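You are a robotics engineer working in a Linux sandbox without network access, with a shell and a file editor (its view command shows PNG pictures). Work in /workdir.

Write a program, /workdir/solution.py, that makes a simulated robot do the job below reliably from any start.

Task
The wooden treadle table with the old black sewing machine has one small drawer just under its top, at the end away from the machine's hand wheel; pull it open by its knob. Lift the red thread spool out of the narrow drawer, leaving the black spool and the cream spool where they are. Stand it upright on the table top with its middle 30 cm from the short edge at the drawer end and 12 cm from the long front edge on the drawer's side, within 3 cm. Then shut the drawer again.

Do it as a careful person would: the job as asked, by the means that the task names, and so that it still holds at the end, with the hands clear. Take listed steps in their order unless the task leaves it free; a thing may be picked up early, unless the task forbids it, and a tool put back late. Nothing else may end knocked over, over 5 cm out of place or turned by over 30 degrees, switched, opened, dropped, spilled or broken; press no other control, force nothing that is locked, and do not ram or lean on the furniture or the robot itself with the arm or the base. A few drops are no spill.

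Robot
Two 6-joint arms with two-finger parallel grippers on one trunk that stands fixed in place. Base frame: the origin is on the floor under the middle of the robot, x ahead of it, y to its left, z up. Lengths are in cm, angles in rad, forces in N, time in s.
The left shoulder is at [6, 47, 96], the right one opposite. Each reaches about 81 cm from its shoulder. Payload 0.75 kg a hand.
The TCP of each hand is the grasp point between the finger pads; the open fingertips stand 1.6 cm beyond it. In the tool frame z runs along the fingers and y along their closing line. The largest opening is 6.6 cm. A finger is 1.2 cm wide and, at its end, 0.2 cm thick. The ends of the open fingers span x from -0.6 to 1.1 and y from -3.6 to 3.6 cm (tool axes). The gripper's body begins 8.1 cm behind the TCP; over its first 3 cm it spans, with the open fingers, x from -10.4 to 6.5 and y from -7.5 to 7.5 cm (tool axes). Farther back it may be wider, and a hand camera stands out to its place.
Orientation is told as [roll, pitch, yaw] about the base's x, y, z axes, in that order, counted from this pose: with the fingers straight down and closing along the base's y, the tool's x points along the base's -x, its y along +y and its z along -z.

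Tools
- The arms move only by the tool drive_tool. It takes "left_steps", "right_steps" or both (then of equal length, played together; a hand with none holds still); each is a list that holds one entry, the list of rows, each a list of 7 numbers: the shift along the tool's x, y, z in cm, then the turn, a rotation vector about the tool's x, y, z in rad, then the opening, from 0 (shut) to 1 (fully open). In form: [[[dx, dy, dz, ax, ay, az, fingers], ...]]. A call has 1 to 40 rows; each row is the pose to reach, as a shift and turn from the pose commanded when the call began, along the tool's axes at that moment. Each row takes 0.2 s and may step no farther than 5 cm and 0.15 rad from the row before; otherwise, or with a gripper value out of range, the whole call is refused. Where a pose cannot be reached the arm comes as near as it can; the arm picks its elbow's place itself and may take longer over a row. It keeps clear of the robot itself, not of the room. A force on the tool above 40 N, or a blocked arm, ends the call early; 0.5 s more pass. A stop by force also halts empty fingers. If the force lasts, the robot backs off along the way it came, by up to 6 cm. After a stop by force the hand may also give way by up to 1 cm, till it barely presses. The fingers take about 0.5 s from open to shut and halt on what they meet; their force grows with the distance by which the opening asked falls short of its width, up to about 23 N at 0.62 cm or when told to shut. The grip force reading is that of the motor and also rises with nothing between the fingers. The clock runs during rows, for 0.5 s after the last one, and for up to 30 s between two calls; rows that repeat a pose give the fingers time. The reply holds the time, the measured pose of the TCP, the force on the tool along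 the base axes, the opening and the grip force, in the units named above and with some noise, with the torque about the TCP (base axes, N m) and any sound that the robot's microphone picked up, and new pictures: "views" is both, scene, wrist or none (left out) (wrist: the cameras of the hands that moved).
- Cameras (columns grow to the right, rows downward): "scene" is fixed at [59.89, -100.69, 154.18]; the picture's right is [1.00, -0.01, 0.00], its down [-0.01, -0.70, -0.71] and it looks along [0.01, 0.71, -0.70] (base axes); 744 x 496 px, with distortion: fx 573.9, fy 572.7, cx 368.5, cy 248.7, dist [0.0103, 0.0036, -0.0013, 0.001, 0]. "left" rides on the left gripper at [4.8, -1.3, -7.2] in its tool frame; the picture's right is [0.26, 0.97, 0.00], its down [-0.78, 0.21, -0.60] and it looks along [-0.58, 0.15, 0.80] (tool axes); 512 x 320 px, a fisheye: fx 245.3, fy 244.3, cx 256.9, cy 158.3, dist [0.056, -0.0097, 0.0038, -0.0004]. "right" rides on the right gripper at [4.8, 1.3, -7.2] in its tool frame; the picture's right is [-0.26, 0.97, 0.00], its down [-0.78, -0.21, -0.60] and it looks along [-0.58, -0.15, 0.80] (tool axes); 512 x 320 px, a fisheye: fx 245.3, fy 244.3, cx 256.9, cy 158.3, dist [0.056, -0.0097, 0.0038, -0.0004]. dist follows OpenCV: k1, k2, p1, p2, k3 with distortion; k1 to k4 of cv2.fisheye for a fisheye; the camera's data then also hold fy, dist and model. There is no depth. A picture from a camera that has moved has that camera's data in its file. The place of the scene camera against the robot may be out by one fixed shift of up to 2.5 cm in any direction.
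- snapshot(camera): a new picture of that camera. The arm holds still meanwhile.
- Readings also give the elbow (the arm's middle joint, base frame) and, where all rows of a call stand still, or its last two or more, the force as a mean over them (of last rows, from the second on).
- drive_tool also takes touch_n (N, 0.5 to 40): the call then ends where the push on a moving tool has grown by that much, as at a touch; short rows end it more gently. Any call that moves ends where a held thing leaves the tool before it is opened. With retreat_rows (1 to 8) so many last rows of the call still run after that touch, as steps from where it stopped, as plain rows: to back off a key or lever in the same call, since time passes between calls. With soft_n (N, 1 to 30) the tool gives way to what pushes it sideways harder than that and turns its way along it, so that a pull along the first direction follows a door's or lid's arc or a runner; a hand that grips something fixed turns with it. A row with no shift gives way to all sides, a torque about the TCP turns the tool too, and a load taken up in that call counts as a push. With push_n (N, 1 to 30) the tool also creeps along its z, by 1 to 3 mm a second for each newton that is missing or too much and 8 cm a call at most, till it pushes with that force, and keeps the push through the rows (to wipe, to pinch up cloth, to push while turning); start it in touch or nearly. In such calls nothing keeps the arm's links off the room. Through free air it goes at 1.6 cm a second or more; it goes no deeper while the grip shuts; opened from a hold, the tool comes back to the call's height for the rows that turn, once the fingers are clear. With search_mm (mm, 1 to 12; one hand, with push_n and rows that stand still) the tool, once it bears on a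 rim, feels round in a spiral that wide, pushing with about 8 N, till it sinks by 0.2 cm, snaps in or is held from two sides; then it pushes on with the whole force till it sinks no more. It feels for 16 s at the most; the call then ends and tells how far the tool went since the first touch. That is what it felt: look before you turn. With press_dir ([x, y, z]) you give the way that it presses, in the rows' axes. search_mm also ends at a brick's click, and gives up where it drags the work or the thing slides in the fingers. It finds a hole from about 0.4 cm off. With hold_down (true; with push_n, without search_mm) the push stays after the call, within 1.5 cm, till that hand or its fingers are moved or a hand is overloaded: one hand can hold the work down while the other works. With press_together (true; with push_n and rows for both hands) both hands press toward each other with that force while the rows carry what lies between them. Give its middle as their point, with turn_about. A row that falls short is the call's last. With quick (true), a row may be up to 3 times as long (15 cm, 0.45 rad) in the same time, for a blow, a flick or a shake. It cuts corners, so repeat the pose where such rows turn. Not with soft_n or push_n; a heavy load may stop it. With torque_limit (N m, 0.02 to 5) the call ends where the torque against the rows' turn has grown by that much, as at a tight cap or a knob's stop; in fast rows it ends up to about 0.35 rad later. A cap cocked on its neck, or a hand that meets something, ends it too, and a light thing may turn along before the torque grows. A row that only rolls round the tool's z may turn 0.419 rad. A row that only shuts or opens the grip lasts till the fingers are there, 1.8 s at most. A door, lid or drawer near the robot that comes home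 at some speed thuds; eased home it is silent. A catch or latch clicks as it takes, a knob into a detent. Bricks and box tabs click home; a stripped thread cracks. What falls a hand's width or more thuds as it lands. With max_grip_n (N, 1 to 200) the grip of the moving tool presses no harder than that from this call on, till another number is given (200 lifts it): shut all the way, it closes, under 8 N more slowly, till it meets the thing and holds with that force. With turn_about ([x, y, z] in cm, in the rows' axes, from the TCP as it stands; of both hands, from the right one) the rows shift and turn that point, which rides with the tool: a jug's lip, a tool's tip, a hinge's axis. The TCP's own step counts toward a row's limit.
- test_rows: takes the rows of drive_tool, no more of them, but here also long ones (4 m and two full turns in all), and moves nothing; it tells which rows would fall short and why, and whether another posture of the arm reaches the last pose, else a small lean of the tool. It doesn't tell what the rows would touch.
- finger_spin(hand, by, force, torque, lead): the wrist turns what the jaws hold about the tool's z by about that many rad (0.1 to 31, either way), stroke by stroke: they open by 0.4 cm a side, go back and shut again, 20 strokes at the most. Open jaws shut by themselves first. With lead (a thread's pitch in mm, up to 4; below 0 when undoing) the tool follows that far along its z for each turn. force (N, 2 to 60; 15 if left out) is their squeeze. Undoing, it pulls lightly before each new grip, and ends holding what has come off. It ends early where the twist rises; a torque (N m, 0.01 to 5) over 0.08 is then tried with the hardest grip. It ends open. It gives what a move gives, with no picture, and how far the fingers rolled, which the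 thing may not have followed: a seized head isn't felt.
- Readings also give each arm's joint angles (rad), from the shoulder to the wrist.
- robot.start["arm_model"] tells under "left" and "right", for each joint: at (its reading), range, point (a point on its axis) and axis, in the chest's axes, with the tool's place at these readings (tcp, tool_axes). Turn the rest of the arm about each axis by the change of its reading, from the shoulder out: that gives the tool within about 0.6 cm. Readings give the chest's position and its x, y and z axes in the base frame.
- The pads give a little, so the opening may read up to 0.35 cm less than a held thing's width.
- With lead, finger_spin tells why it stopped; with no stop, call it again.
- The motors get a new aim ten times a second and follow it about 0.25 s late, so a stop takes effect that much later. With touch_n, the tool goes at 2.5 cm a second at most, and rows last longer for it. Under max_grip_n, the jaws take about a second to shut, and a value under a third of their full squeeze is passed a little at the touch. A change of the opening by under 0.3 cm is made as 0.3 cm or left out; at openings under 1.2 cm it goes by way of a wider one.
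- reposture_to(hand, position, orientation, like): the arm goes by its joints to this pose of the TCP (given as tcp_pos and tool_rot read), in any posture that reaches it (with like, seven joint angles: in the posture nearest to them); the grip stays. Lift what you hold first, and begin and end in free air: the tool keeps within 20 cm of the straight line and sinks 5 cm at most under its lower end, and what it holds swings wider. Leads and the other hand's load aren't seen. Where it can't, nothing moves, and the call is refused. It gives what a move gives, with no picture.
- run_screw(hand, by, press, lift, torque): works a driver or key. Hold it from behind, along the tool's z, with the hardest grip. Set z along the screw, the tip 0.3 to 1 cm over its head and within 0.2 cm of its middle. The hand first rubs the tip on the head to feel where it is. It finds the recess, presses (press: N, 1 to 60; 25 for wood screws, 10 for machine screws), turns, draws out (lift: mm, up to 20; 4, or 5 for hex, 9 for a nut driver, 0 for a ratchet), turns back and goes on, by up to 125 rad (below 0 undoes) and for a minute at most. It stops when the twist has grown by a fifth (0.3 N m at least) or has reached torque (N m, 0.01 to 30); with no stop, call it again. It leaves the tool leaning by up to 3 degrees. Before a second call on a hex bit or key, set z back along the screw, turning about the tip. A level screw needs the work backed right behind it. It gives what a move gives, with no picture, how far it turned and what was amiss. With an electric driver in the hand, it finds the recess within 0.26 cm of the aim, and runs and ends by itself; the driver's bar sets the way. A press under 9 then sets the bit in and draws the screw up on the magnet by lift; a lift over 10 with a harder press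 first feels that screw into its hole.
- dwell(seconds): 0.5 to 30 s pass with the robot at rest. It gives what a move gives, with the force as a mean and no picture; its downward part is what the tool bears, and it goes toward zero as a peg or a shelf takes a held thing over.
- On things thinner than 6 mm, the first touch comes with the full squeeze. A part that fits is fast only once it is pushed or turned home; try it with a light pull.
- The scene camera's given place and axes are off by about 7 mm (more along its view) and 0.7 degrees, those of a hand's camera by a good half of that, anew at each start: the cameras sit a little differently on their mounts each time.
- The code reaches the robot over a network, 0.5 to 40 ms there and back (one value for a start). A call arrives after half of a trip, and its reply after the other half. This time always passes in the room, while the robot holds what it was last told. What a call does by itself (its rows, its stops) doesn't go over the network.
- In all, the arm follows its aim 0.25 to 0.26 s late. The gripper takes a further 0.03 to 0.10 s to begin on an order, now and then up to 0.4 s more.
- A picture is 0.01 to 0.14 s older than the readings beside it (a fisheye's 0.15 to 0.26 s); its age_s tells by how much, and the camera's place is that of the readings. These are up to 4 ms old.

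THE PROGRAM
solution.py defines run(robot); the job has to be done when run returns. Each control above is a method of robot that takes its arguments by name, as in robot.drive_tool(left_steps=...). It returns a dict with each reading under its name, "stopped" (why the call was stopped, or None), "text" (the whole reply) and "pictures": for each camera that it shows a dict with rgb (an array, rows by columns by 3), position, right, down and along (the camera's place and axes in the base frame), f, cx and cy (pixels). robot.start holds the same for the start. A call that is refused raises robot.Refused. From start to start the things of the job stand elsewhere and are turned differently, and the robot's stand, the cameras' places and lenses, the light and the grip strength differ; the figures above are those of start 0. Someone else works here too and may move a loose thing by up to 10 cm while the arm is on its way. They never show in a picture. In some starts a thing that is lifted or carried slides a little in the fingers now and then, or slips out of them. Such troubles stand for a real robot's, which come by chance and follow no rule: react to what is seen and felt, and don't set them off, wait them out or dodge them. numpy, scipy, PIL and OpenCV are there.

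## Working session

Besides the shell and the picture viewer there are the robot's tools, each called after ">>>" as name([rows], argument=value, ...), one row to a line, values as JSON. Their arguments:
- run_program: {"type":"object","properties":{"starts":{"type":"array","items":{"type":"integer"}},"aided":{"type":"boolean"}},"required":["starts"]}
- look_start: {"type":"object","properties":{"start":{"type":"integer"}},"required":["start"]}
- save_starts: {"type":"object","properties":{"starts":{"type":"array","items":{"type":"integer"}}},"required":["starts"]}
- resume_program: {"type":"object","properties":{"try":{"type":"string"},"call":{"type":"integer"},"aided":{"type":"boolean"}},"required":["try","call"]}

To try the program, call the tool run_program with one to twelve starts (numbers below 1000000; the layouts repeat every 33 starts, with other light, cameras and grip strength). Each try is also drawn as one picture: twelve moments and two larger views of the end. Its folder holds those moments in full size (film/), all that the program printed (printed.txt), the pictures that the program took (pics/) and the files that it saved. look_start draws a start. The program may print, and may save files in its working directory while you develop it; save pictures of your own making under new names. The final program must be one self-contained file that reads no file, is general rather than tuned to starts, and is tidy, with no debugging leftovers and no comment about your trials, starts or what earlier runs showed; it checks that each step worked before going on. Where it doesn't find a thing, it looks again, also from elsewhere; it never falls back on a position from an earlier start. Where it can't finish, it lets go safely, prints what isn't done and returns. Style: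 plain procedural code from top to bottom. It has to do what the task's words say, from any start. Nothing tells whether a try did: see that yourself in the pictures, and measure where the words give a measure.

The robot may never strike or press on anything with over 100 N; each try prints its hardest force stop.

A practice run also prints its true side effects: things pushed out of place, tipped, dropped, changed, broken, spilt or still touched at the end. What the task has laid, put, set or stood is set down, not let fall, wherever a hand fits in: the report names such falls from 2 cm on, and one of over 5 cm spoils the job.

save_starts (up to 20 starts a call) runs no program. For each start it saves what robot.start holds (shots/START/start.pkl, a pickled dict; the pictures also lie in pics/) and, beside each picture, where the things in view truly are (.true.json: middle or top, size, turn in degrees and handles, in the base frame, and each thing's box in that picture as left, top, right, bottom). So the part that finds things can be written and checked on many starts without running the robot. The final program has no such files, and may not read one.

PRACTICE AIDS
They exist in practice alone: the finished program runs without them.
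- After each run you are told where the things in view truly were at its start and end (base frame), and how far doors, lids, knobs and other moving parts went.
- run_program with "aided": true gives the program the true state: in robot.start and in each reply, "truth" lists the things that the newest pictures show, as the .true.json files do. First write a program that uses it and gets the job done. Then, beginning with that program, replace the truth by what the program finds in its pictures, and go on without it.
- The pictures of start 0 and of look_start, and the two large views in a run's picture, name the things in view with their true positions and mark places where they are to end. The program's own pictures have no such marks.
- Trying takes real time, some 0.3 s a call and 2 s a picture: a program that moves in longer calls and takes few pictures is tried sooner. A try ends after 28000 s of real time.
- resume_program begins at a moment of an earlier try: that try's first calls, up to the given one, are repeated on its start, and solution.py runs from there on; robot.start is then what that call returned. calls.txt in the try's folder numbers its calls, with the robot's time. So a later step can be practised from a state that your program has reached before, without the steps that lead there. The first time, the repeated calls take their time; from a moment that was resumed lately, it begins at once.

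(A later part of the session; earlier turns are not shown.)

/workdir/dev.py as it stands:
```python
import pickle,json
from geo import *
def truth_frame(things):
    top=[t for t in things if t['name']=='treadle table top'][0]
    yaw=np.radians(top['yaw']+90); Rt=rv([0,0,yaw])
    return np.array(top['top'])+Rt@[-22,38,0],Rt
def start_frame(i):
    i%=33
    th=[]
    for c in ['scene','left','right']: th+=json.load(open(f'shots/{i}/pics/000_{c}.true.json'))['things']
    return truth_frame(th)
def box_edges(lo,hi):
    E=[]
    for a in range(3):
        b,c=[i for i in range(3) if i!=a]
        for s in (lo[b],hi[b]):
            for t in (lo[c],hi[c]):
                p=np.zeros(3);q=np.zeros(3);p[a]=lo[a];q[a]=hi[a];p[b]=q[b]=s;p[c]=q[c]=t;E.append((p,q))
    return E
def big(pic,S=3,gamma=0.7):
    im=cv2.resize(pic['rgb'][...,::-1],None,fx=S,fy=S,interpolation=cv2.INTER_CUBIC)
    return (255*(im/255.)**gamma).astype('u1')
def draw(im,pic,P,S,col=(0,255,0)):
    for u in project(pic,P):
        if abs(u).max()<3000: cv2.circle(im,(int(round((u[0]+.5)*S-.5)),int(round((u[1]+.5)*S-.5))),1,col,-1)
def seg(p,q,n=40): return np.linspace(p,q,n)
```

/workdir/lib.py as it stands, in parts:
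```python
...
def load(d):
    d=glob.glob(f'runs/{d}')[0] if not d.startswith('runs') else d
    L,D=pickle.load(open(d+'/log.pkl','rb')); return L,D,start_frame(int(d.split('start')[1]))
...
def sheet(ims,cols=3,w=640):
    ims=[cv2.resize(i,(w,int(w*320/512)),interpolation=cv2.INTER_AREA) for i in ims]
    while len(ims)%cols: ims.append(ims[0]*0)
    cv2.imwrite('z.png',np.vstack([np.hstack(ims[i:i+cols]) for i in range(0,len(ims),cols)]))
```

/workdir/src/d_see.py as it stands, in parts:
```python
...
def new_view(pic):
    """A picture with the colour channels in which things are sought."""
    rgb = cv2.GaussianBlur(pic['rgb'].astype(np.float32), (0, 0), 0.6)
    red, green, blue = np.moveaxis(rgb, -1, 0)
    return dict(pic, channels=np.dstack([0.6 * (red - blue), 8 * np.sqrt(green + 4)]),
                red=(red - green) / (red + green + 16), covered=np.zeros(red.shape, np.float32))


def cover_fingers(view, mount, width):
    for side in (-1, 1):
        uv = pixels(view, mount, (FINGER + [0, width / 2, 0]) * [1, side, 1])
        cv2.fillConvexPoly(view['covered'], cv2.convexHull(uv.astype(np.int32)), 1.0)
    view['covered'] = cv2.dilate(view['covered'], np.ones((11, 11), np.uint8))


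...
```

```bash
cd /workdir && cat src/d_see.py
```

```text
# ---------------------------------------------------------------- seeing

WARM, LIGHT = 0, 1
FIXED, ON_DRAWER, ON_SPOOL = 0, 1, 2


def find_table(pic):
    """The table's pose from the wooden top in the scene picture, or None."""
    rgb = cv2.GaussianBlur(pic['rgb'].astype(np.float32), (0, 0), 1.0)
    tint = (rgb[..., 0] - rgb[..., 2]) / (rgb.sum(2) + 10)
    bright = ramp(rgb.max(2), 70, 110)
    wood = ramp(tint - np.percentile(tint[bright > 0.9], 30), 0.07, 0.13)
    classes = np.dstack([wood * bright, (1 - wood) * ramp(rgb.max(2), 100, 140)]).astype(np.float32)
    grid = np.stack(np.meshgrid(np.arange(-30.0, 170), np.arange(-150.0, 150), [TABLE_HEIGHT], indexing='ij'), -1)
    uv = pixels(pic, camera_pose(pic), grid[:, :, 0])
    wood, floor = np.moveaxis(sample(classes, uv) * in_picture(pic, uv)[..., None], -1, 0)
    around = np.stack(np.meshgrid(np.arange(-52.0, 53), np.arange(-52.0, 53), indexing='ij'), -1)
    best_score, best = 0.2 * TABLE_DEPTH * TABLE_LENGTH, None
    for heading in np.radians(np.arange(-100, 101, 2.0)):
        axes = turn(heading * UP)
        u, v = np.moveaxis(around @ axes[:2, :2], -1, 0)
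        beyond = np.maximum(abs(u) - TABLE_DEPTH / 2, abs(v) - TABLE_LENGTH / 2)
        top = 1 - ramp(beyond, -1, 0)
        bare = (1 - top) * (beyond < 5) + ((u > 2) & (u < 16) & (abs(v) < 17))
        score = cv2.filter2D(wood, -1, (top - 2 * bare).astype(np.float32), borderType=cv2.BORDER_CONSTANT)
        score -= cv2.filter2D(floor, -1, (2 * top).astype(np.float32), borderType=cv2.BORDER_CONSTANT)
        i, j = np.unravel_index(np.argmax(score), score.shape)
        if score[i, j] > best_score:
            best_score = score[i, j]
            best = grid[i, j, 0] + axes @ [-TABLE_DEPTH / 2, TABLE_LENGTH / 2, 0], axes
    return best


def new_view(pic):
    """A picture with the colour channels in which things are sought."""
    rgb = cv2.GaussianBlur(pic['rgb'].astype(np.float32), (0, 0), 0.6)
    red, green, blue = np.moveaxis(rgb, -1, 0)
    return dict(pic, channels=np.dstack([0.6 * (red - blue), 8 * np.sqrt(green + 4)]),
                red=(red - green) / (red + green + 16), covered=np.zeros(red.shape, np.float32))


def cover_fingers(view, mount, width):
    for side in (-1, 1):
        uv = pixels(view, mount, (FINGER + [0, width / 2, 0]) * [1, side, 1])
        cv2.fillConvexPoly(view['covered'], cv2.convexHull(uv.astype(np.int32)), 1.0)
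    view['covered'] = cv2.dilate(view['covered'], np.ones((11, 11), np.uint8))


def edge(points, tangents, higher, channel, rides=FIXED):
    """Rows of edge points: place, tangent, the side on which the channel is higher, channel, carrier."""
    ones = np.ones((len(points), 1))
    return np.hstack([points, ones * unit(tangents), ones * higher, ones * channel, ones * rides])


def straight(start, end, count, *rest):
    return edge(np.linspace(start, end, count), np.subtract(end, start), *rest)


def box_outline(box, eye, counts, inside, channel):
    rows = []
    for a in np.flatnonzero(counts):
        b, c = [i for i in range(3) if i != a]
        for i, j in ((0, 0), (0, 1), (1, 0), (1, 1)):
            if ((eye[b] - box[i, b]) * (2 * i - 1) > 0) != ((eye[c] - box[j, c]) * (2 * j - 1) > 0):
                ends, inward = box.copy(), np.zeros(3)
                ends[:, a] += [0.5, -0.5]
                ends[:, b], ends[:, c], inward[b], inward[c] = box[i, b], box[j, c], 1 - 2 * i, 1 - 2 * j
                rows.append(straight(*ends, counts[a], inside * inward, channel, ON_DRAWER))
    return rows


def knob_outline(pulled, eye):
    """The part of the knob's outline that has the dark panel behind it."""
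    middle, rounding = KNOB - [pulled, 0, 0], 0.4
    toward = unit(eye - middle)
    across = unit(np.cross(toward, (0, 1, 0)))
    angles = np.linspace(0, 2 * np.pi, 20, endpoint=False)[:, None]
    outward = np.cos(angles) * across + np.sin(angles) * np.cross(toward, across)
    normal = unit(outward + toward * KNOB_RADIUS / np.linalg.norm(eye - middle))
    points = middle + rounding * normal + (KNOB_RADIUS - rounding) * unit(normal * [0, 1, 1])
    points[:, 0] += (0.5 - rounding) * np.sign(normal[:, 0])
    behind = eye + (points - eye) * (PANEL[0, 0] - pulled - eye[0]) / (points[:, :1] - eye[0])
    backed = (box_gap(behind, PANEL - [pulled, 0, 0]) < 0.01) & (eye[0] < middle[0] - 2)
    return edge(points, np.cross(toward, outward), -outward, LIGHT, ON_DRAWER)[backed]


def table_edges(pulled, eye):
    a, depth, length = VENEER_INSET, TABLE_DEPTH, TABLE_LENGTH
    panel = np.vstack(box_outline(PANEL - [pulled, 0, 0], eye, (0, 14, 8), -1, LIGHT))
    # The panel's top edge has a glint; it is clear only with the open drawer behind it.
    rows = [knob_outline(pulled, eye), panel[(panel[:, 2] < PANEL[1, 2]) | (eye[2] > 1 and pulled > 6)]]
    if eye[2] > 0.6:
        rows += [straight((a, -1.5, 0), (a, -25, 0), 24, (1, 0, 0), WARM),
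                 straight((a, -27, 0), (a, 2 - length, 0), 20, (1, 0, 0), WARM),
                 straight((1.5, -a, 0), (depth - 2, -a, 0), 28, (0, -1, 0), WARM),
                 straight((depth - a, -1.5, 0), (depth - a, -20, 0), 10, (-1, 0, 0), WARM),
                 straight((2, a - length, 0), (depth - 2, a - length, 0), 14, (0, 1, 0), WARM)]
    if eye[0] < -1:
        rows.append(straight((0.44, -1, -1.75), (0.44, -4.5, -1.75), 6, -UP, LIGHT))
    if pulled > 4:
        box = np.array([[PANEL[1, 0] - pulled, DRAWER_V - WALL_OUTER, WALL_BOTTOM],
                        [2.0, DRAWER_V + WALL_OUTER, WALL_TOP]])
        rows += box_outline(box, eye, (int(pulled), 0, 0), 1, WARM)
    return np.vstack(rows)


def spool_edges(spool, eye, rides):
    """The rim of the end that faces the camera, the hole in it, and the sides of the thread."""
    middle, axis = spool
    axis = axis * np.sign((eye - middle) @ axis)
    across = unit(np.cross(axis, eye - middle))
    toward = np.cross(across, axis)
    angles = np.linspace(0, 2 * np.pi, 20, endpoint=False)[:, None]
    outward = np.cos(angles) * across + np.sin(angles) * toward
    end = middle + axis * SPOOL_HEIGHT / 2
    far = outward[outward @ toward < 0.35]
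    rows = [edge(end + SPOOL_RADIUS * far, np.cross(axis, far), -far, LIGHT, rides),
            edge(end + 0.3 * outward[::2], np.cross(axis, outward[::2]), outward[::2], LIGHT, rides)]
    lean = min(THREAD_RADIUS / abs((eye - middle) @ toward), 0.95)
    for side in (-1, 1):
        normal = side * np.sqrt(1 - lean**2) * across + lean * toward
        line = middle + THREAD_RADIUS * normal
        rows.append(straight(line - 1.9 * axis, line + 1.2 * axis, 7, normal, LIGHT, rides))
    return np.vstack(rows)


def hidden(world, eye, points, spools):
    """Which points the furniture or these spools hide."""
    ray = points - eye
    ray[abs(ray) < 1e-9] = 1e-9
    near = 1 - 0.3 / np.linalg.norm(ray, axis=-1)
    result = np.zeros(points.shape[:-1], bool)
    for box in (TOP, MACHINE, *drawer_boxes(world['pulled'])):
        a, b = (box[0] + 0.12 - eye) / ray, (box[1] - 0.12 - eye) / ray
        enter, leave = np.minimum(a, b).max(-1), np.maximum(a, b).min(-1)
        result |= (enter < leave) & (leave > 0) & (enter < near)
    for middle, axis in spools:
        start, along = (eye - middle) @ axis, ray @ axis + 1e-9
        offset, across = eye - middle - start * axis, ray - along[..., None] * axis
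        square = (across**2).sum(-1) + 1e-9
        closest = -(across @ offset) / square
        half = np.sqrt(np.maximum(closest**2 - (offset @ offset - (SPOOL_RADIUS + 0.1)**2) / square, 0))
        a, b = (-SPOOL_HEIGHT / 2 - start) / along, (SPOOL_HEIGHT / 2 - start) / along
        enter = np.maximum(closest - half, np.minimum(a, b))
        result |= (enter < np.minimum(closest + half, np.maximum(a, b))) & (enter > 0) & (enter < near)
    return result


def clear_in(view, uv):
    return in_picture(view, uv, 5) & (sample(view['covered'], uv) < 0.1)


def edge_normals(view, eye, edges):
    uv = pixels(view, eye, edges[..., :3])
    normal = unit(pixels(view, eye, edges[..., :3] + 0.05 * edges[..., 3:6]) - uv)[..., ::-1] * [1, -1]
    higher = pixels(view, eye, edges[..., :3] + 0.05 * edges[..., 6:9]) - uv
    return uv, normal * np.sign((normal * higher).sum(-1, keepdims=True))


def seek_edges(view, uv, normal, channel, reach):
    """Offset along each normal to the best rise of its channel, and the height of that rise."""
    steps = np.arange(-reach - 2, reach + 2.01, 0.5)
    line = uv[:, None] + steps[:, None] * normal[:, None]
    beside = 1.2 * normal[:, None, ::-1] * [1, -1]
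    index = np.arange(len(uv))
    profile = sum(sample(view['channels'], line + k * beside) for k in (-1, 0, 1))[index, :, channel.astype(int)] / 3
    rise, steps = profile[:, 6:] - profile[:, :-6], steps[3:-3]
    best = 1 + np.argmax((rise * np.exp(-0.5 * (steps / reach)**2))[:, 1:-1], 1)
    for _ in range(2):
        here = rise[index, best]
        best = np.clip(best + (rise[index, best + 1] > here) - (rise[index, best - 1] > here), 1, len(steps) - 2)
    a, b, c = rise[index, best - 1], rise[index, best], rise[index, best + 1]
    return steps[best] + 0.25 * np.clip((a - c) / np.minimum(a - 2 * b + c, -1e-6), -2, 2), b


def fit_edges(view, eye, edges, doubt, start, reaches):
    """Fit the camera's pose (6), the drawer's pull (1) and the spool's shift (3) to the edges.

    The changes are doubt @ z, where z is expected within one of zero.
    Returns z, how many points lie on an edge of the picture, and the covariance of z.
    """
    def placed(z):
        x, rows = doubt @ z, edges.copy()
        rows[edges[:, 10] == ON_DRAWER, 0] -= x[6]
        rows[edges[:, 10] == ON_SPOOL, :3] += x[7:]
        return nudge(eye, x), rows

    def project(z):
        pose, rows = placed(z)
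        return pixels(view, pose, rows[:, :3])

    z = start
    for reach in reaches:
        uv, normal = edge_normals(view, *placed(z))
        offset, rise = seek_edges(view, uv, normal, edges[:, 9], reach)
        trust = ramp(rise, 4, 16) * clear_in(view, uv)
        slopes = np.array([((project(z + 1e-3 * e) - uv) * normal).sum(1) / 1e-3 for e in np.eye(10)]).T
        noise, step = max(1.0, reach / 5), np.zeros(10)
        for width in (4, 2, 1, 1, 1):
            miss = (offset - slopes @ step) / noise
            weight = trust / (1 + (miss / width)**2) / (1.5 * noise)**2
            system = slopes.T @ (slopes * weight[:, None]) + np.eye(10)
            step = np.linalg.solve(system, slopes.T @ (weight * offset) - z)
        z = z + step
    return z, (trust * (abs(miss) < 1.5)).sum(), np.linalg.inv(system)


def fit_view(world, view, eye, covariance, spool=None, tries=10):
    """The best fit from several starting guesses: the changes, the share of edges matched, the covariance."""
    rng, doubt = np.random.default_rng(0), np.linalg.cholesky(covariance)

    def edges_from(position):
        rows = table_edges(world['pulled'], position)
        rows = rows[~hidden(world, position, rows[:, :3], world['others'] + ([spool] if spool else []))]
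        if spool:
            extra = spool_edges(spool, position, ON_SPOOL)
            rows = np.vstack([rows, extra[~hidden(world, position, extra[:, :3], world['others'])]])
        return rows

    edges, fits = edges_from(eye[0]), []
    for i in range(tries):
        start = rng.normal(size=10) * (i > 1)
        z, matched, _ = fit_edges(view, eye, edges, doubt, start, (24, 14, 8, 4, 3) if i % 2 else (10, 5, 3))
        fits.append((matched - z @ z / 2, i, z))
    z = max(fits)[2]
    edges = edges_from(eye[0] + (doubt @ z)[:3])
    z, matched, spread = fit_edges(view, eye, edges, doubt, z, (5, 3, 3))
    showing = clear_in(view, pixels(view, nudge(eye, doubt @ z), edges[:, :3])).sum()
    return doubt @ z, matched / max(showing, 30), doubt @ spread @ doubt.T


def fit_mount(view, mount):
    """The camera's pose on the hand, from the outline of the fully open fingertips."""
    rows = []
    for side in (-1, 1):
        a, b = np.array([-0.155, side * 3.287, 1.6]), np.array([0.779, side * 3.287, 1.6])
        c = b + [0, side * 0.294, 0]
        inner, outer = np.array([-0.353, side * 0.095, -1]), np.array([0.217, side * 0.38, -1])
        rows += [straight(a + 0.2 * (b - a), a + 0.8 * (b - a), 6, (0, -side / 2, 1), LIGHT),
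                 straight(a + 0.3 * inner, a + 3 * inner, 12, (-1, -side, 0), LIGHT),
                 straight(c + 0.3 * outer, c + 3 * outer, 12, (1, side, 1), LIGHT)]
    edges = np.vstack(rows)
    uv, normal = edge_normals(view, mount, edges)
    shifts = np.stack(np.meshgrid(np.arange(-32.0, 33, 2), np.arange(-32.0, 33, 2)), -1).reshape(-1, 1, 2)
    light = view['channels'][..., LIGHT].copy()
    contrast = sample(light, uv + shifts + 4 * normal) - sample(light, uv + shifts - 4 * normal)
    shift = shifts[np.argmax(np.clip(contrast, -10, 25).sum(1)), 0]
    doubt, start = np.array([0.4] * 3 + [0.004] * 3 + [1e-3] * 4), np.zeros(10)
    start[:3] = -mount[1][:, :2] @ shift * np.linalg.norm(FINGERTIP - mount[0]) / view['f']
    z = fit_edges(view, mount, edges, np.diag(doubt), start / doubt, (8, 5, 3, 3))[0]
    return nudge(mount, doubt * z)
```

```bash
cd /workdir && cat src/e_move.py
```

```text
# ---------------------------------------------------------------- knowing where the hands are

# What the looks estimate: the table's place and heading, the drawer's pull, and each arm's joint offsets.
PULL, OFFSETS = 4, {'left': slice(5, 11), 'right': slice(11, 17)}
FIRST_DOUBT = np.array([2.5, 2.5, 0.3, 0.012, 0.1] + [0.02, 0.018, 0.025, 0.04, 0.035, 0.035] * 2)


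def new_arm(robot, name):
    arm = {'name': name, 'lag': USUAL_LAG.copy(), 'opening': FULL_OPENING, 'rest': np.zeros(6)}
    pic = robot.start['pictures'][name]
    take_readings(arm, robot.start)
    arm['mount'] = arm['given mount'] = chain(inverse(arm['read']), camera_pose(pic))
    arm['first view'] = new_view(pic)
    arm['brightest'] = arm['first view']['channels']
    cover_fingers(arm['first view'], arm['mount'], FULL_OPENING)
    anchor(robot, arm, robot.start)
    return arm


def table_pose(state):
    return state[:3], turn(state[3] * UP)


def modelled_pose(state, name, joints):
    table, (position, axes) = table_pose(state), forward(name, joints + state[OFFSETS[name]])
    return (position - table[0]) @ table[1], table[1].T @ axes


def pose_at(world, arm, joints):
    """Where the tool truly is in the table's frame at these readings; 'rest' is what the model leaves over."""
    return nudge(modelled_pose(world['state'], arm['name'], joints), arm['rest'])


def tool_pose(world, arm):
    return pose_at(world, arm, arm['joints'])


def readings_for(world, arm, poses):
    """The joint readings at which the tool has these stacked poses."""
    table, (positions, axes) = table_pose(world['state']), nudge(poses, -arm['rest'])
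    joints, spare = joints_for(arm['name'], (carry(table, positions), table[1] @ axes))
    joints[:, 2] += 0.05 * np.minimum(spare - 0.3, 0)
    return joints - world['state'][OFFSETS[arm['name']]]


def set_pull(world, pulled, doubt):
    world['pulled'] = world['state'][PULL] = float(np.clip(pulled, 0, DRAWER_TRAVEL))
    world['covariance'][PULL, :] = world['covariance'][:, PULL] = 0
    world['covariance'][PULL, PULL] = doubt**2


def look(robot, world, arm, spool=None, spool_doubt=(0.4, 0.4, 0.01)):
    """Fit a picture from the hand to the furniture, and learn from it where things are.

    Returns the view, with the camera's pose and the spool as found, or None if the picture does not fit.
    """
    name, state = arm['name'], world['state']
    view = new_view(robot.snapshot(camera=name)['pictures'][name])
    if arm['width'] > FULL_OPENING - 0.03:
        # The fingers are dark, so their outline is clearest in the brightest of all such pictures.
        arm['brightest'] = np.maximum(arm['brightest'], view['channels'])
        arm['mount'] = fit_mount(dict(view, channels=arm['brightest']), arm['given mount'])
    cover_fingers(view, arm['mount'], arm['width'])

    def eye_at(guess):
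        return chain(modelled_pose(guess, name, arm['joints']), arm['mount'])

    eye, covariance = eye_at(state), world['covariance']
    covariance[OFFSETS[name], OFFSETS[name]] += 0.002**2 * np.eye(6)
    slopes = np.array([np.r_[difference(eye_at(state + 1e-4 * e), eye) / 1e-4, e[PULL]] for e in np.eye(len(state))]).T
    expected = np.diag(np.square([0.2] * 3 + [0.008] * 3 + [1e-3, *spool_doubt]))
    expected[:7, :7] += slopes @ covariance @ slopes.T
    sure = expected[0, 0] < 1
    x, share, spread = fit_view(world, view, eye, expected, spool, 12 if sure else 50)
    note('look', name, 'x', x * [1, 1, 1, 57, 57, 57, 1, 1, 1, 1], 'share', share, 'sd', np.sqrt(np.diag(spread))[:3], 'pulled', world['pulled'] + x[6], 'chi', x @ np.linalg.solve(expected, x))  # DEV
    keep(kind='look', hand=name, eye=nudge(eye, x), mount=arm['mount'], share=share, pulled=world['pulled'] + x[6], read=arm['read'], joints=arm['joints'], spread=spread, width=arm['width'], others=list(world['others']), spool=spool and (spool[0] + x[7:], spool[1]), state=state.copy(), covariance=covariance.copy(), prior=eye)  # DEV
    if share < (0.33 if sure else 0.5):
        return None
    gain = covariance @ slopes.T @ np.linalg.inv(expected[:7, :7])
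    state += gain @ x[:7]
    covariance -= gain @ (expected - spread)[:7, :7] @ gain.T
    world['pulled'] = state[PULL]
    view['eye'], view['spool'] = nudge(eye, x), spool and (spool[0] + x[7:], spool[1])
    arm['rest'] = difference(chain(view['eye'], inverse(arm['mount'])), modelled_pose(state, name, arm['joints']))
    return view


# ---------------------------------------------------------------- moving about the table

ATTITUDES = np.array([attitude(heading, pitch, roll) for heading in range(-90, 91, 15)
                      for pitch in range(-30, 61, 10) for roll in range(-45, 46, 15)])


def shifted(pose, shift):
    return pose[0] + shift, pose[1]


def raised(pose, height):
    return shifted(pose, max(height - pose[0][2], 0) * UP)


def placing(point, axes, target):
    """The tool pose with these axes that has this point of the tool at the target."""
    return np.asarray(target, float) - (axes @ np.asarray(point, float)[..., None])[..., 0], axes


def stack(poses):
    return np.array([pose[0] for pose in poses]), np.array([pose[1] for pose in poses])


def way_through(start, stops, step=3.0):
    poses = []
    for stop in stops:
        poses += between(poses[-1] if poses else start, stop, step)
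    return stack(poses)


def go(robot, world, arm, stops, step=3.0, **options):
    """Move the tool along straight lines through these poses."""
    return follow(robot, arm, readings_for(world, arm, way_through(tool_pose(world, arm), stops, step)), **options)


def settle(robot, world, arm, pose, within=0.15, tries=3, **options):
    for _ in range(tries):
        if np.linalg.norm(difference(pose, tool_pose(world, arm)) * [1, 1, 1, 8, 8, 8]) < within:
            break
        if go(robot, world, arm, [pose], 1.0, **options):
            break


def set_fingers(robot, arm, opening, **options):
    arm['opening'] = opening
    send(robot, arm, [arm['command']] * 3, **options)


def relax(robot, arm):
    """Stop pressing: command the pose that the tool has."""
    arm['lead'] = arm['lag'].mean(0)
    send(robot, arm, between(arm['command'], forward(arm['name'], arm['joints'] + arm['lead']), 1.0))


def arm_room(world, arm, joints):
    """For each row of readings, the room to the platform and the joints' slack."""
    true = joints + world['state'][OFFSETS[arm['name']]]
    return np.minimum(platform_gap(arm['name'], joints), platform_gap(arm['name'], true)), joint_slack(joints)


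def arm_ease(world, arm, poses):
    """One when the arm has just enough room at each of these stacked poses, more when it has more."""
    platform, slack = arm_room(world, arm, readings_for(world, arm, poses))
    return np.minimum(platform / 1.5, slack / 1.2)


def open_room(world, arm, poses):
    """The room round the empty hand, which is to keep out of the drawer."""
    points = spread_out(poses, hand_points(arm['name'], FULL_OPENING))
    return np.minimum(room_gap(world, points, lid=True), spools_gap(points, [world['red']] if world['red'] else []))


def joint_path(corners):
    counts = 2 + (abs(np.diff(corners, axis=0)) / [0.05, 0.05, 0.07, 0.11, 0.1, 0.12]).max(1).astype(int)
    return np.vstack([corners[0], *[np.linspace(a, b, n)[1:] for a, b, n in zip(corners, corners[1:], counts)]])


def plan_travel(world, arm, goal):
    """A path of the joints to the goal, by way of two places that are varied till it keeps clear of everything."""
    here, rng = tool_pose(world, arm), np.random.default_rng(0)
    ends = np.array([arm['joints'], readings_for(world, arm, stack([goal]))[0]])

    def rated(places):
        path = joint_path(np.insert(ends, 1, places, axis=0))
        poses = pose_at(world, arm, path)
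        gone = np.r_[0, np.cumsum(np.linalg.norm(np.diff(poses[0], axis=0), axis=1))]
        lack = 0.0
        for wanted, room in zip((2.5, 3.0, 1.0), (open_room(world, arm, poses), *arm_room(world, arm, path))):
            growing = np.minimum(room[0] + 0.03 * wanted * gone, room[-1] + 0.03 * wanted * (gone[-1] - gone))
            lack += np.square(np.maximum(np.minimum(growing - 0.15, wanted) - room, 0)).sum()
        return lack + 0.001 * len(path), lack, places, path

    guesses = [[shifted(raised(pose, height), -back * pose[1][:, 2]) for pose in (here, goal)]
               for height in (-20, 1, 5, 10, 18) for back in (0, 4)]
    best = min((rated(readings_for(world, arm, stack(guess))) for guess in guesses), key=lambda way: way[0])
    for _ in range(500 if best[1] > 0.03 else 0):
        change = rng.normal(size=(2, 6)) * [0.1, 0.1, 0.12, 0.3, 0.2, 0.3] * rng.uniform(0, 1, (2, 1))**2 * 2
        best = min(best, rated(best[2] + change), key=lambda way: way[0])
    note('path', arm['name'], goal[0], 'lack', best[1], 'rows', len(best[3]))  # DEV
    return best[3]


def travel(robot, world, arm, goal):
    for _ in range(3):
        stopped = follow(robot, arm, plan_travel(world, arm, goal))
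        if stopped: note('TRAVEL STOPPED', stopped)  # DEV
        if not stopped:
            return
    raise Unfinished('the arm was stopped on its way: ' + stopped)


def park(robot, arm):
    name, (position, axes) = arm['name'], arm['read']
    above = np.r_[position[:2], max(position[2], TABLE_HEIGHT + 16)], axes
    rise = joints_for(name, way_through(arm['read'], [above]))[0]
    parked = joints_for(name, (np.array([32, 40 if name == 'left' else -40, 106.0]), DOWNWARD))[0]
    count = 2 + int(abs(parked - rise[-1]).max() / 0.09)
    follow(robot, arm, np.vstack([rise, np.linspace(rise[-1], parked, count)]))


def look_from(robot, world, arm, eye, sights):
    """Bring the hand's camera to the place eye, turned so that it sees most of these points, and look."""
    poses, view = (eye - ATTITUDES @ arm['mount'][0], ATTITUDES), arm['first view']
    uv = pixels(view, arm['mount'], (np.asarray(sights) - poses[0][:, None]) @ ATTITUDES)
    seen = (clear_in(view, uv) * (2 + in_picture(view, uv, 35)) / 3).mean(1)
    ease = np.minimum(open_room(world, arm, poses) / 1.5, arm_ease(world, arm, poses))
    swing = abs(readings_for(world, arm, poses) - arm['joints']).max(1)
    best = np.argmax(seen + 2 * np.minimum(ease - 1, 0) + 0.1 * np.minimum(ease, 2) - 0.05 * swing)
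    note('vantage', np.array(eye, float), 'seen', seen[best], 'ease', ease[best], 'swing', swing[best], 'z', ATTITUDES[best][:, 2])  # DEV
    if ease[best] < 0.3:
        return None
    arm['opening'] = FULL_OPENING
    travel(robot, world, arm, (poses[0][best], ATTITUDES[best]))
    return look(robot, world, arm)


def take_bearings(robot, world, arm):
    """Look at the table's corner from well above, from two sides."""
    sights = [(0, 3, 0), (0, -12, 0), (0, -28, 0), (15, 0, 0), (30, 0, 0), (-6, -11, -7), KNOB - [world['pulled'], 0, 0]]
    fits = 0
    for eye in ((-15, -15, 23), (-13, -8, 18), (-18, -22, 26), (-18, -4, 26)):
        fits += look_from(robot, world, arm, eye, sights) is not None
        if fits == 2:
            return
    if not fits:
        raise Unfinished("the table was not found in the hand's pictures")


def use_arm(robot, world, name):
    """Make this the working arm, with the other one out of its way."""
    arms = world['arms']
    if world['working'] != name:
        park(robot, arms['left' if name == 'right' else 'right'])
        world['working'] = name
        take_bearings(robot, world, arms[name])
    return arms[name]


def locate_table(robot, world):
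    pic = robot.start['pictures']['scene']
    for attempt in range(2):
        rough = find_table(pic)
        if rough:
            eye = chain(inverse(rough), camera_pose(pic))
            doubt = np.array([3, 3, 1.5, 0.012, 0.012, 0.025] + [0.01] * 4)
            x, share, _ = fit_view(world, new_view(pic), eye, np.diag(doubt**2), tries=30)
            if share > 0.55 or (attempt and share > 0.3):
                origin, axes = chain(camera_pose(pic), inverse(nudge(eye, x)))
                world['state'][:4] = *origin[:2], TABLE_HEIGHT, turn_of(axes)[2]
                return
        for arm in world['arms'].values():
            park(robot, arm)
        pic = robot.snapshot(camera='scene')['pictures']['scene']
    raise Unfinished('the table was not found')


def approach(robot, world, arm, stand, **options):
    """Go to this pose and look, till the hand is about where it is meant to be."""
    travel(robot, world, arm, stand)
    for _ in range(3):
        view = look(robot, world, arm, **options)
        if not view or np.linalg.norm(stand[0] - tool_pose(world, arm)[0]) < 0.9:
            break
        settle(robot, world, arm, stand, tries=1)
    return view


# ---------------------------------------------------------------- the drawer

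KNOB_GRIP = np.array([0.3, 0.0, 0.5])


def knob_pose(axes, pulled):
    return placing(KNOB_GRIP, axes, KNOB - [pulled, 0, 0])


def knob_stand(axes, pulled):
    """Where the hand comes to the knob from. Near the robot there is no room in front of the drawer."""
    back = axes[:, 2] * [np.interp(pulled, (14, 20), (1, 0.2)), 1, 1]
    return shifted(knob_pose(axes, pulled), -5.5 * unit(back))


def plan_slide(world, target, names):
    """The hand and attitude that take the knob farthest toward the target, and how far."""
    stations, best = np.linspace(world['pulled'], target, 10), (-np.inf,)
    for name in names:
        points = hand_points(name, 4.6)
        for pitch in range(15, 51, 5):
            for roll in range(-72, 73, 9):
                axes = attitude(0, pitch, roll)
                poses = stack([place(axes, pulled) for place in (knob_pose, knob_stand) for pulled in stations])
                hand = spread_out(poses, points)
                ease = np.minimum(box_gap(hand, TOP).min(1) / 1.2, arm_ease(world, world['arms'][name], poses))
                ease = np.minimum(ease, box_gap(hand[0], PANEL - [stations[0], 0, 0]).min() / 0.5)
                ease = np.minimum(np.minimum.accumulate(ease[:10]), np.minimum(ease[10:], ease[10]))
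                merit = np.arange(10) / 9 + 3 * np.minimum(ease - 1, 0) + 0.15 * np.minimum(ease, 2)
                merit += 0.2 * (name == world['working']) - 0.001 * abs(roll) + 0.3 * (stations == target)
                far = 2 + np.argmax(merit[2:])
                if merit[far] > best[0]:
                    best = merit[far], name, axes, stations[far], (pitch, roll, round(float(ease[far]), 2))
    note('slide plan', best[1], best[3], best[4])  # DEV
    return best[1:4]


def draw_knob(robot, world, arm, far, to_stop):
    """Slide the drawer by its held knob; the last bit goes in small steps, till it is there or meets its stop."""
    held, start = tool_pose(world, arm), world['pulled']
    way, length = np.sign(far - start), abs(far - start)
    aim, done, resting = 0.0, 0.0, False
    while done < length + (0.6 if to_stop else -0.3) and not resting:
        near = length - done < 1.8
        before, aim = done, aim + (0.8 if aim == 0 else 0.3 if near else length - done - 1.2)
        stopped = go(robot, world, arm, [shifted(held, [-way * aim, 0, 0])], 0.3 if near or aim < 1 else 0.8, free=False)
        done = way * (held[0] - tool_pose(world, arm)[0])[0]
        note('  slid', aim, done, arm['width'], arm['force'], (stopped or '')[:60])  # DEV
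        resting = stopped or arm['width'] < KNOB_RADIUS or (aim > 1.2 and done - before < 0.12)
    if arm['width'] < KNOB_RADIUS:
        set_pull(world, start + way * done / 2, 1 + done / 3)
    elif to_stop and resting and done > length - 1.2:
        set_pull(world, far, 0.15)
    else:
        set_pull(world, start + way * done, 0.4)
    relax(robot, arm)


def slide_drawer(robot, world, target):
    """One go at the knob toward the target."""
    name = plan_slide(world, target, HANDS)[0]
    arm = use_arm(robot, world, name)
    _, axes, far = plan_slide(world, target, [name])
    arm['opening'] = FULL_OPENING
    if not approach(robot, world, arm, knob_stand(axes, world['pulled'])):
        take_bearings(robot, world, arm)
        return
    arm['opening'] = 4.6
    grip = knob_pose(axes, world['pulled'])
    go(robot, world, arm, [shifted(grip, 0.25 * (knob_stand(axes, world['pulled'])[0] - grip[0]))], 1.0)
    settle(robot, world, arm, grip, 0.25)
    note('at knob', difference(tool_pose(world, arm), grip))  # DEV
    set_fingers(robot, arm, 0.0)
    note('knob', arm['width'], difference(tool_pose(world, arm), grip))  # DEV
    if abs(arm['width'] - 2 * KNOB_RADIUS) < 0.7:
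        draw_knob(robot, world, arm, far, far == target)
    set_fingers(robot, arm, 4.6)
    go(robot, world, arm, [knob_stand(axes, world['pulled'])], 1.5)
    set_fingers(robot, arm, FULL_OPENING)
    look(robot, world, arm)
```

```bash
cd /workdir && cat dev_pre.py e2.py lib.py lib2.py q5.py q6.py ed.py ov.py; ls runs | head -80 | tr '\n' ' '
```

```text
def true_frame():
    return _S['T']
def true_spools(robot, arm, cams=None):
    r = robot.snapshot(camera=cams or arm['name'])
    T = true_frame()
    return [((np.array(t['centre']) - T[0]) @ T[1], t['yaw'], t['tilt']) for t in r['truth'] if 'spool' in t['name']]
def opened(robot):
    top = [t for t in robot.start['truth'] if t['name'] == 'treadle table top'][0]
    Rt = turn(np.radians(top['yaw'] + 90) * UP); _S['T'] = np.array(top['top']) + Rt @ [-22, 38, 0], Rt
    world = {'pulled': 0.0, 'others': [], 'red': None, 'working': None,
             'state': np.zeros(len(FIRST_DOUBT)), 'covariance': np.diag(FIRST_DOUBT**2)}
    world['arms'] = {name: new_arm(robot, name) for name in HANDS}
    locate_table(robot, world)
    for _ in range(5):
        if world["pulled"] < 22: slide_drawer(robot, world, DRAWER_TRAVEL)
    arm = world['arms'][world['working']]
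    front = DRAWER_FRONT - world['pulled']
    def floor(a, b): return [(u, DRAWER_V + v, w) for u in np.linspace(a, b, 5) for v in (-3, 0, 3) for w in (-8.5, -4.3)]
    best = []
    for eye, sights in (((-18, DRAWER_V + 3, 12), floor(front + 3, 1) + [(0, -5, 0), (0, -18, 0)]), ((-13, DRAWER_V, 3.5), floor(-7, 7))):
        look_from(robot, world, arm, eye, sights)
        best = max(best, true_spools(robot, arm), key=len)
    return world, arm, best
def run(robot):
    world = {'pulled': 0.0, 'others': [], 'red': None, 'working': None,
             'state': np.zeros(len(FIRST_DOUBT)), 'covariance': np.diag(FIRST_DOUBT**2)}
    world['arms'] = {name: new_arm(robot, name) for name in HANDS}
    locate_table(robot, world)
    try:
        for _ in range(5):
            if world["pulled"] < 22: slide_drawer(robot, world, DRAWER_TRAVEL)
        arm = world['arms'][world['working']]
        front = DRAWER_FRONT - world['pulled']
        def floor(a, b): return [(u, DRAWER_V + v, w) for u in np.linspace(a, b, 5) for v in (-3, 0, 3) for w in (-8.5, -4.3)]
        for eye, sights in (((-9, DRAWER_V - 3, 13), floor(front, -3) + [(0, -5, 0), (0, -18, 0)]), ((-18, DRAWER_V + 3, 12), floor(front + 3, 1) + [(0, -5, 0), (0, -18, 0)]), ((-13, DRAWER_V, 3.5), floor(-7, 7))):
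            look_from(robot, world, arm, eye, sights)
    except Unfinished as e: note('UNFINISHED', e)
for _f in ('a_base','b_arm','c_shape','d_see'): exec(open(f'/workdir/src/{_f}.py').read())
import pickle,glob,sys,time
from dev import start_frame
np.set_printoptions(linewidth=220,suppress=True,precision=2)
def load(d):
    d=glob.glob(f'runs/{d}')[0] if not d.startswith('runs') else d
    L,D=pickle.load(open(d+'/log.pkl','rb')); return L,D,start_frame(int(d.split('start')[1]))
def truth_at(L,n,T):
    out={'spools':[]}
    for t in L[n][2].get('truth') or []:
        if 'drawer' in t['name']: out['pulled']=t['now']
        if 'spool' in t['name']: out['spools'].append(((np.array(t['centre'])-T[0])@T[1],t['yaw'],t['tilt']))
    return out
def overlay(L,k,S=2,extra=()):
    pic=L[k['n']][2]['pictures'][k['hand']]; v=new_view(pic); cover_fingers(v,k['mount'],k['width'])
    im=cv2.resize(pic['rgb'][...,::-1],None,fx=S,fy=S,interpolation=cv2.INTER_CUBIC); im=(255*(im/255.)**.65).astype('u1')
    w=dict(pulled=k['pulled'],others=k['others']); eye=k['eye']
    E=table_edges(k['pulled'],eye[0]); E=E[~hidden(w,eye[0],E[:,:3],k['others']+([k['spool']] if k['spool'] else []))]
    for s in ([k['spool']] if k['spool'] else [])+list(k['others'])+list(extra):
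        e=spool_edges(s,eye[0],2); E=np.vstack([E,e[~hidden(dict(w,others=[]),eye[0],e[:,:3],[])]])
    uv,n=edge_normals(v,eye,E); o,g=seek_edges(v,uv,n,E[:,9],3); ok=clear_in(v,uv)
    for u,a,b in zip(uv[ok],o[ok],g[ok]): cv2.circle(im,tuple(((u+.5)*S).astype(int).tolist()),2,(255,128,0) if b<8 else (0,255,0) if abs(a)<1.5 else (0,0,255),-1)
    for s in (-1,1): cv2.drawMarker(im,tuple(((pixels(v,k['mount'],FINGERTIP+[0,s*k['width']/2,0])+.5)*S).astype(int).tolist()),(255,0,255),0,8)
    return im
def sheet(ims,cols=3,w=640):
    ims=[cv2.resize(i,(w,int(w*320/512)),interpolation=cv2.INTER_AREA) for i in ims]
    while len(ims)%cols: ims.append(ims[0]*0)
    cv2.imwrite('z.png',np.vstack([np.hstack(ims[i:i+cols]) for i in range(0,len(ims),cols)]))
from lib import *
def note(*a): pass
def keep(**k): pass
exec(open('/workdir/src/e_move.py').read())
import os
for _f in ('f_spool','g_job'):
    if os.path.exists(f'/workdir/src/{_f}.py'): exec(open(f'/workdir/src/{_f}.py').read())
def fake_world(i,pulled=0.0):
    T=start_frame(i); st=np.zeros(17); st[:3]=T[0]; st[3]=turn_of(T[1])[2]; st[4]=pulled
    arms={n:dict(name=n,rest=np.zeros(6),opening=6.6,lag=USUAL_LAG.copy(),mount=(np.array([4.8,1.3*(1 if n=='right' else -1),-7.2]),np.array([[.26*(-1 if n=='right' else 1),.97,0],[-.78,.21*(-1 if n=='right' else 1),-.6],[-.58,.15*(-1 if n=='right' else 1),.8]]).T)) for n in HANDS}
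    return dict(pulled=pulled,others=[],red=None,working=None,state=st,covariance=np.diag(FIRST_DOUBT**2),arms=arms)
from lib2 import *
S=pickle.load(open('survey.pkl','rb'))
def att(h,p,s): 
    h,p,s=[np.radians(np.atleast_1d(a)) for a in (h,p,s)]
    return Rotation.from_euler('ZY',np.stack([h,-p],-1)).as_matrix()@DOWNWARD@Rotation.from_euler('z',s[:,None]).as_matrix()
def gaps(w,pts):
    top=np.array([[0.6,-76,-1.5],[44,-.5,-.5]])
    g=[box_gap(pts,top).min(-1)-.5,np.min([box_gap(pts,b).min(-1) for b in drawer_boxes(22.5,2)],0),np.min([spool_gap(pts,s).min(-1) for s in w['others']],0)]
    return np.array(g)
def search(f,x0,sd,n=300,it=10,seed=0):
    rng=np.random.default_rng(seed); x0=np.array(x0,float); sd=np.array(sd,float); best=(-99,x0)
    for i in range(it):
        X=best[1]+rng.normal(size=(n,len(x0)))*sd*0.7**i; X[0]=best[1]; m=f(X); j=np.argmax(m); best=(m[j],X[j])
    return best
def fpt(z,xs,outer,fs):
    lo,hi,inn,out=[np.interp(z,FINGER_SECTIONS[:,0],FINGER_SECTIONS[:,i]) for i in range(1,5)]
    return np.array([lo+(hi-lo)*xs,fs*(3.3+(out if outer else inn)),z])
if __name__=='__main__':
  for i in (1,0,8,17,28,23,16,12,4,22):
    s=S[i]; w=fake_world(i,22.5); w['others']=[(p,UP) for p in s['spools'][1:]]; red=s['spools'][0]; name='right' if s['arm']=='right' else 'left'
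    pts=hand_points(name,6.6); side=np.sign(red[1]-DRAWER_V); wall=np.array([red[0],DRAWER_V+side*2.97,red[2]])
    for depth in (0.6,1.5):
      out=[]
      for spin in (90,-90):
        R0=att(0,62,spin)[0]; fs=-np.sign(R0[2,1]); xs=float(R0[1,0]*side>0); K=fpt(1.1,xs,True,fs)
        def f(X,detail=False):
            R=att(*X.T); m=[]
            for c,du in ((red,0),(wall,0),(wall,-2)):
                P=spread_out((c+[du,-side*1.6,2.5-depth]-R@K,R),pts); g=gaps(w,P)
                m.append(np.vstack([g,spool_gap(P,(c+[du/2,0,0],UP)).min(-1)*3+1.0]))
            m=np.min(m,0)
            return m if detail else m.min(0)+0.02*m.mean(0)
        b=max((search(f,(0,62,s0),(15,8,20),100,8) for s0 in (spin,spin*.6,spin*1.4)),key=lambda b:b[0])
        out.append('%s %s ease %.1f'%(np.round(b[1]),f(b[1][None],True)[:,0],arm_ease(w,w['arms'][name],(wall+[0,-side*1.6,2.5-depth]-att(*b[1])@K,att(*b[1])))[0]))
      print(i,name[0],np.round(red[:2]-[0,DRAWER_V],1),depth,*out,sep=' | ')
from lib2 import *
S=pickle.load(open('survey.pkl','rb'))
ids=sorted(S,key=lambda i:S[i]['spools'][0][0])[int(sys.argv[1]):28:2]
for i in ids:
    s=S[i]; w=fake_world(i,22.5); w['others']=[(p,UP) for p in s['spools'][1:]]; red=(s['spools'][0],UP)
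    t=time.time(); o=[]
    for n in HANDS:
        r,v,room,ease=plan_pinch(w,w['arms'][n],red)
        if v>-0.5: o.append('%s room %.2f ease %.1f %s'%(n[0],room,ease,np.round(r,1).tolist()))
    print(i,np.round(red[0][:2]-[0,DRAWER_V],1),*o,'%.0fs'%(time.time()-t),sep=' | ',flush=True)
def sub(f,a,b):
    f='/workdir/src/'+f+'.py'; s=open(f).read(); assert s.count(a)==1,(f,a,s.count(a)); open(f,'w').write(s.replace(a,b))
def swap(f,name,new):
    import re
    f='/workdir/src/'+f+'.py'; s=open(f).read(); m=re.search(r'^def '+name+r'\(.*?\n\n\n',s,re.S|re.M); assert m,name
    open(f,'w').write(s[:m.start()]+(new.strip('\n')+'\n\n\n' if new else '')+s[m.end():])
from lib import *
ims=[]
for a in sys.argv[1:]:
    d,*ns=a.split(':'); L,D,T=load(d)
    for k in D:
        if k['kind']=='look' and (not ns or str(k['n']) in ns[0].split(',')):
            im=overlay(L,k); cv2.putText(im,f"{d} [{k['n']}]",(10,625),0,.9,(255,255,0),2); ims.append(im)
sheet(ims,3 if len(ims)>4 else 2,600 if len(ims)>4 else 760)
003_start0 004_start11 005_start0 005_start1 005_start11 005_start2 005_start20 005_start3 005_start4 005_start6 006_start11 007_start0 008_start0 009_start5 009_start8 010_start10 010_start7 010_start8 010_start9 011_start0 012_start12 012_start14 012_start18 012_start7 013_start12 013_start13 013_start15 013_start16 013_start18 013_start7 014_start12 014_start17 014_start19 014_start21 014_start22 014_start23 014_start24 014_start25 014_start26 014_start27 014_start28 014_start29 015_start0 015_start1 015_start10 015_start11 015_start14 015_start2 015_start3 015_start4 015_start5 015_start6 015_start8 015_start9 016_start20 016_start30 016_start31 016_start32 017_start20 018_start27 019_start20 
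```

```bash
cd /workdir && python3 -c "
import pickle,numpy as np
S=pickle.load(open('survey.pkl','rb'))
print(type(S)); 
k=list(S)[0] if isinstance(S,dict) else 0
print(k,S[k])
"; ls runs/014_start12 runs/014_start12/pics | head -60; cat runs/014_start12/notes.txt | cut -c1-200 | tail -12
```

```text
<class 'dict'>
12 {'run': 'runs/014_start12', 'spools': [array([ 5.91259314, -8.51991621, -6.8       ]), array([ -6.73352443, -14.02679467,  -6.8       ]), array([  5.28728477, -14.03888255,  -6.8       ])], 'pulled': 22.5, 'arm': 'right', 'share': [np.float64(0.82), np.float64(0.85), np.float64(0.92)], 'est': np.float64(22.574807832619353)}
runs/014_start12:
calls.txt
film
film.png
log.pkl
notes.txt
pics
printed.txt
solution.py

runs/014_start12/pics:
000_left.json
000_left.png
000_right.json
000_right.png
000_scene.json
000_scene.png
006_right.json
006_right.png
009_right.json
009_right.png
011_right.json
011_right.png
014_right.json
014_right.png
016_right.json
016_right.png
030_right.json
030_right.png
034_right.json
034_right.png
047_right.json
047_right.png
050_right.json
050_right.png
064_right.json
064_right.png
067_right.json
067_right.png
069_right.json
069_right.png
072_right.json
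072_right.png
[45]   slid 1.91 1.57 2.14 [9.2, 10.4, -17.6] 
[46]   slid 5.31 4.05 2.14 [-2.9, -1.3, 5.6] stopped in row 16 (right hand): the force on the tool changed by as much as was asked; the commanded pose now lies on the row's line, as far along as the t
[51] look right x [0.05, 0.03, -0.21, 0.23, -0.25, -0.23, 0.01, 0.0, 0.0, 0.0] share 0.67 sd [0.14, 0.05, 0.07] pulled 22.51 chi 1.16
[51] vantage [-9.0, -14.38, 13.0] seen 0.99 ease 4.7 swing 2.72 z [-0.06, 0.55, -0.84]
[51] path right [-7.92, -15.09, 5.46] lack 0.0 rows 28
[53] look right x [-0.05, -0.01, 0.16, 0.17, -0.39, 0.13, 0.01, 0.0, 0.0, 0.0] share 0.82 sd [0.1, 0.09, 0.06] pulled 22.52 chi 0.76
[53] vantage [-18.0, -8.38, 12.0] seen 0.99 ease 3.47 swing 0.59 z [-0.17, 0.0, -0.98]
[53] path right [-14.37, -9.78, 5.41] lack 0.0 rows 10
[55] look right x [0.01, 0.02, -0.09, -0.11, 0.11, -0.19, 0.04, 0.0, 0.0, 0.0] share 0.85 sd [0.12, 0.09, 0.08] pulled 22.56 chi 0.47
[55] vantage [-13.0, -11.38, 3.5] seen 0.94 ease 1.24 swing 0.66 z [0.34, 0.0, -0.94]
[55] path right [-6.56, -12.78, -0.39] lack 0.0 rows 10
[57] look right x [-0.28, 0.12, 0.04, 0.12, -0.04, 0.01, 0.01, 0.0, 0.0, 0.0] share 0.92 sd [0.16, 0.06, 0.03] pulled 22.57 chi 1.42
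```

```bash
cd /workdir && cat > sv.py <<'E'
from lib import *
S=pickle.load(open('survey.pkl','rb'))
def views(i):
    L,D,T=load(S[i]['run']); ks=[k for k in D if k['kind']=='look'][-3:]; out=[]
    for k in ks:
        v=new_view(L[k['n']][2]['pictures'][k['hand']]); cover_fingers(v,k['mount'],k['width']); v['eye']=k['eye']; v['pulled']=k['pulled']; out.append(v)
    return out
if __name__=='__main__':
    ims=[]
    for i in map(int,sys.argv[1:]):
        for v in views(i):
            im=v['rgb'][...,::-1].copy(); cv2.putText(im,str(i),(5,310),0,.7,(255,255,0),2); ims.append(im)
    sheet(ims,3,512)
E
python3 sv.py 12 16 22 6
```

```text
(no output)
```

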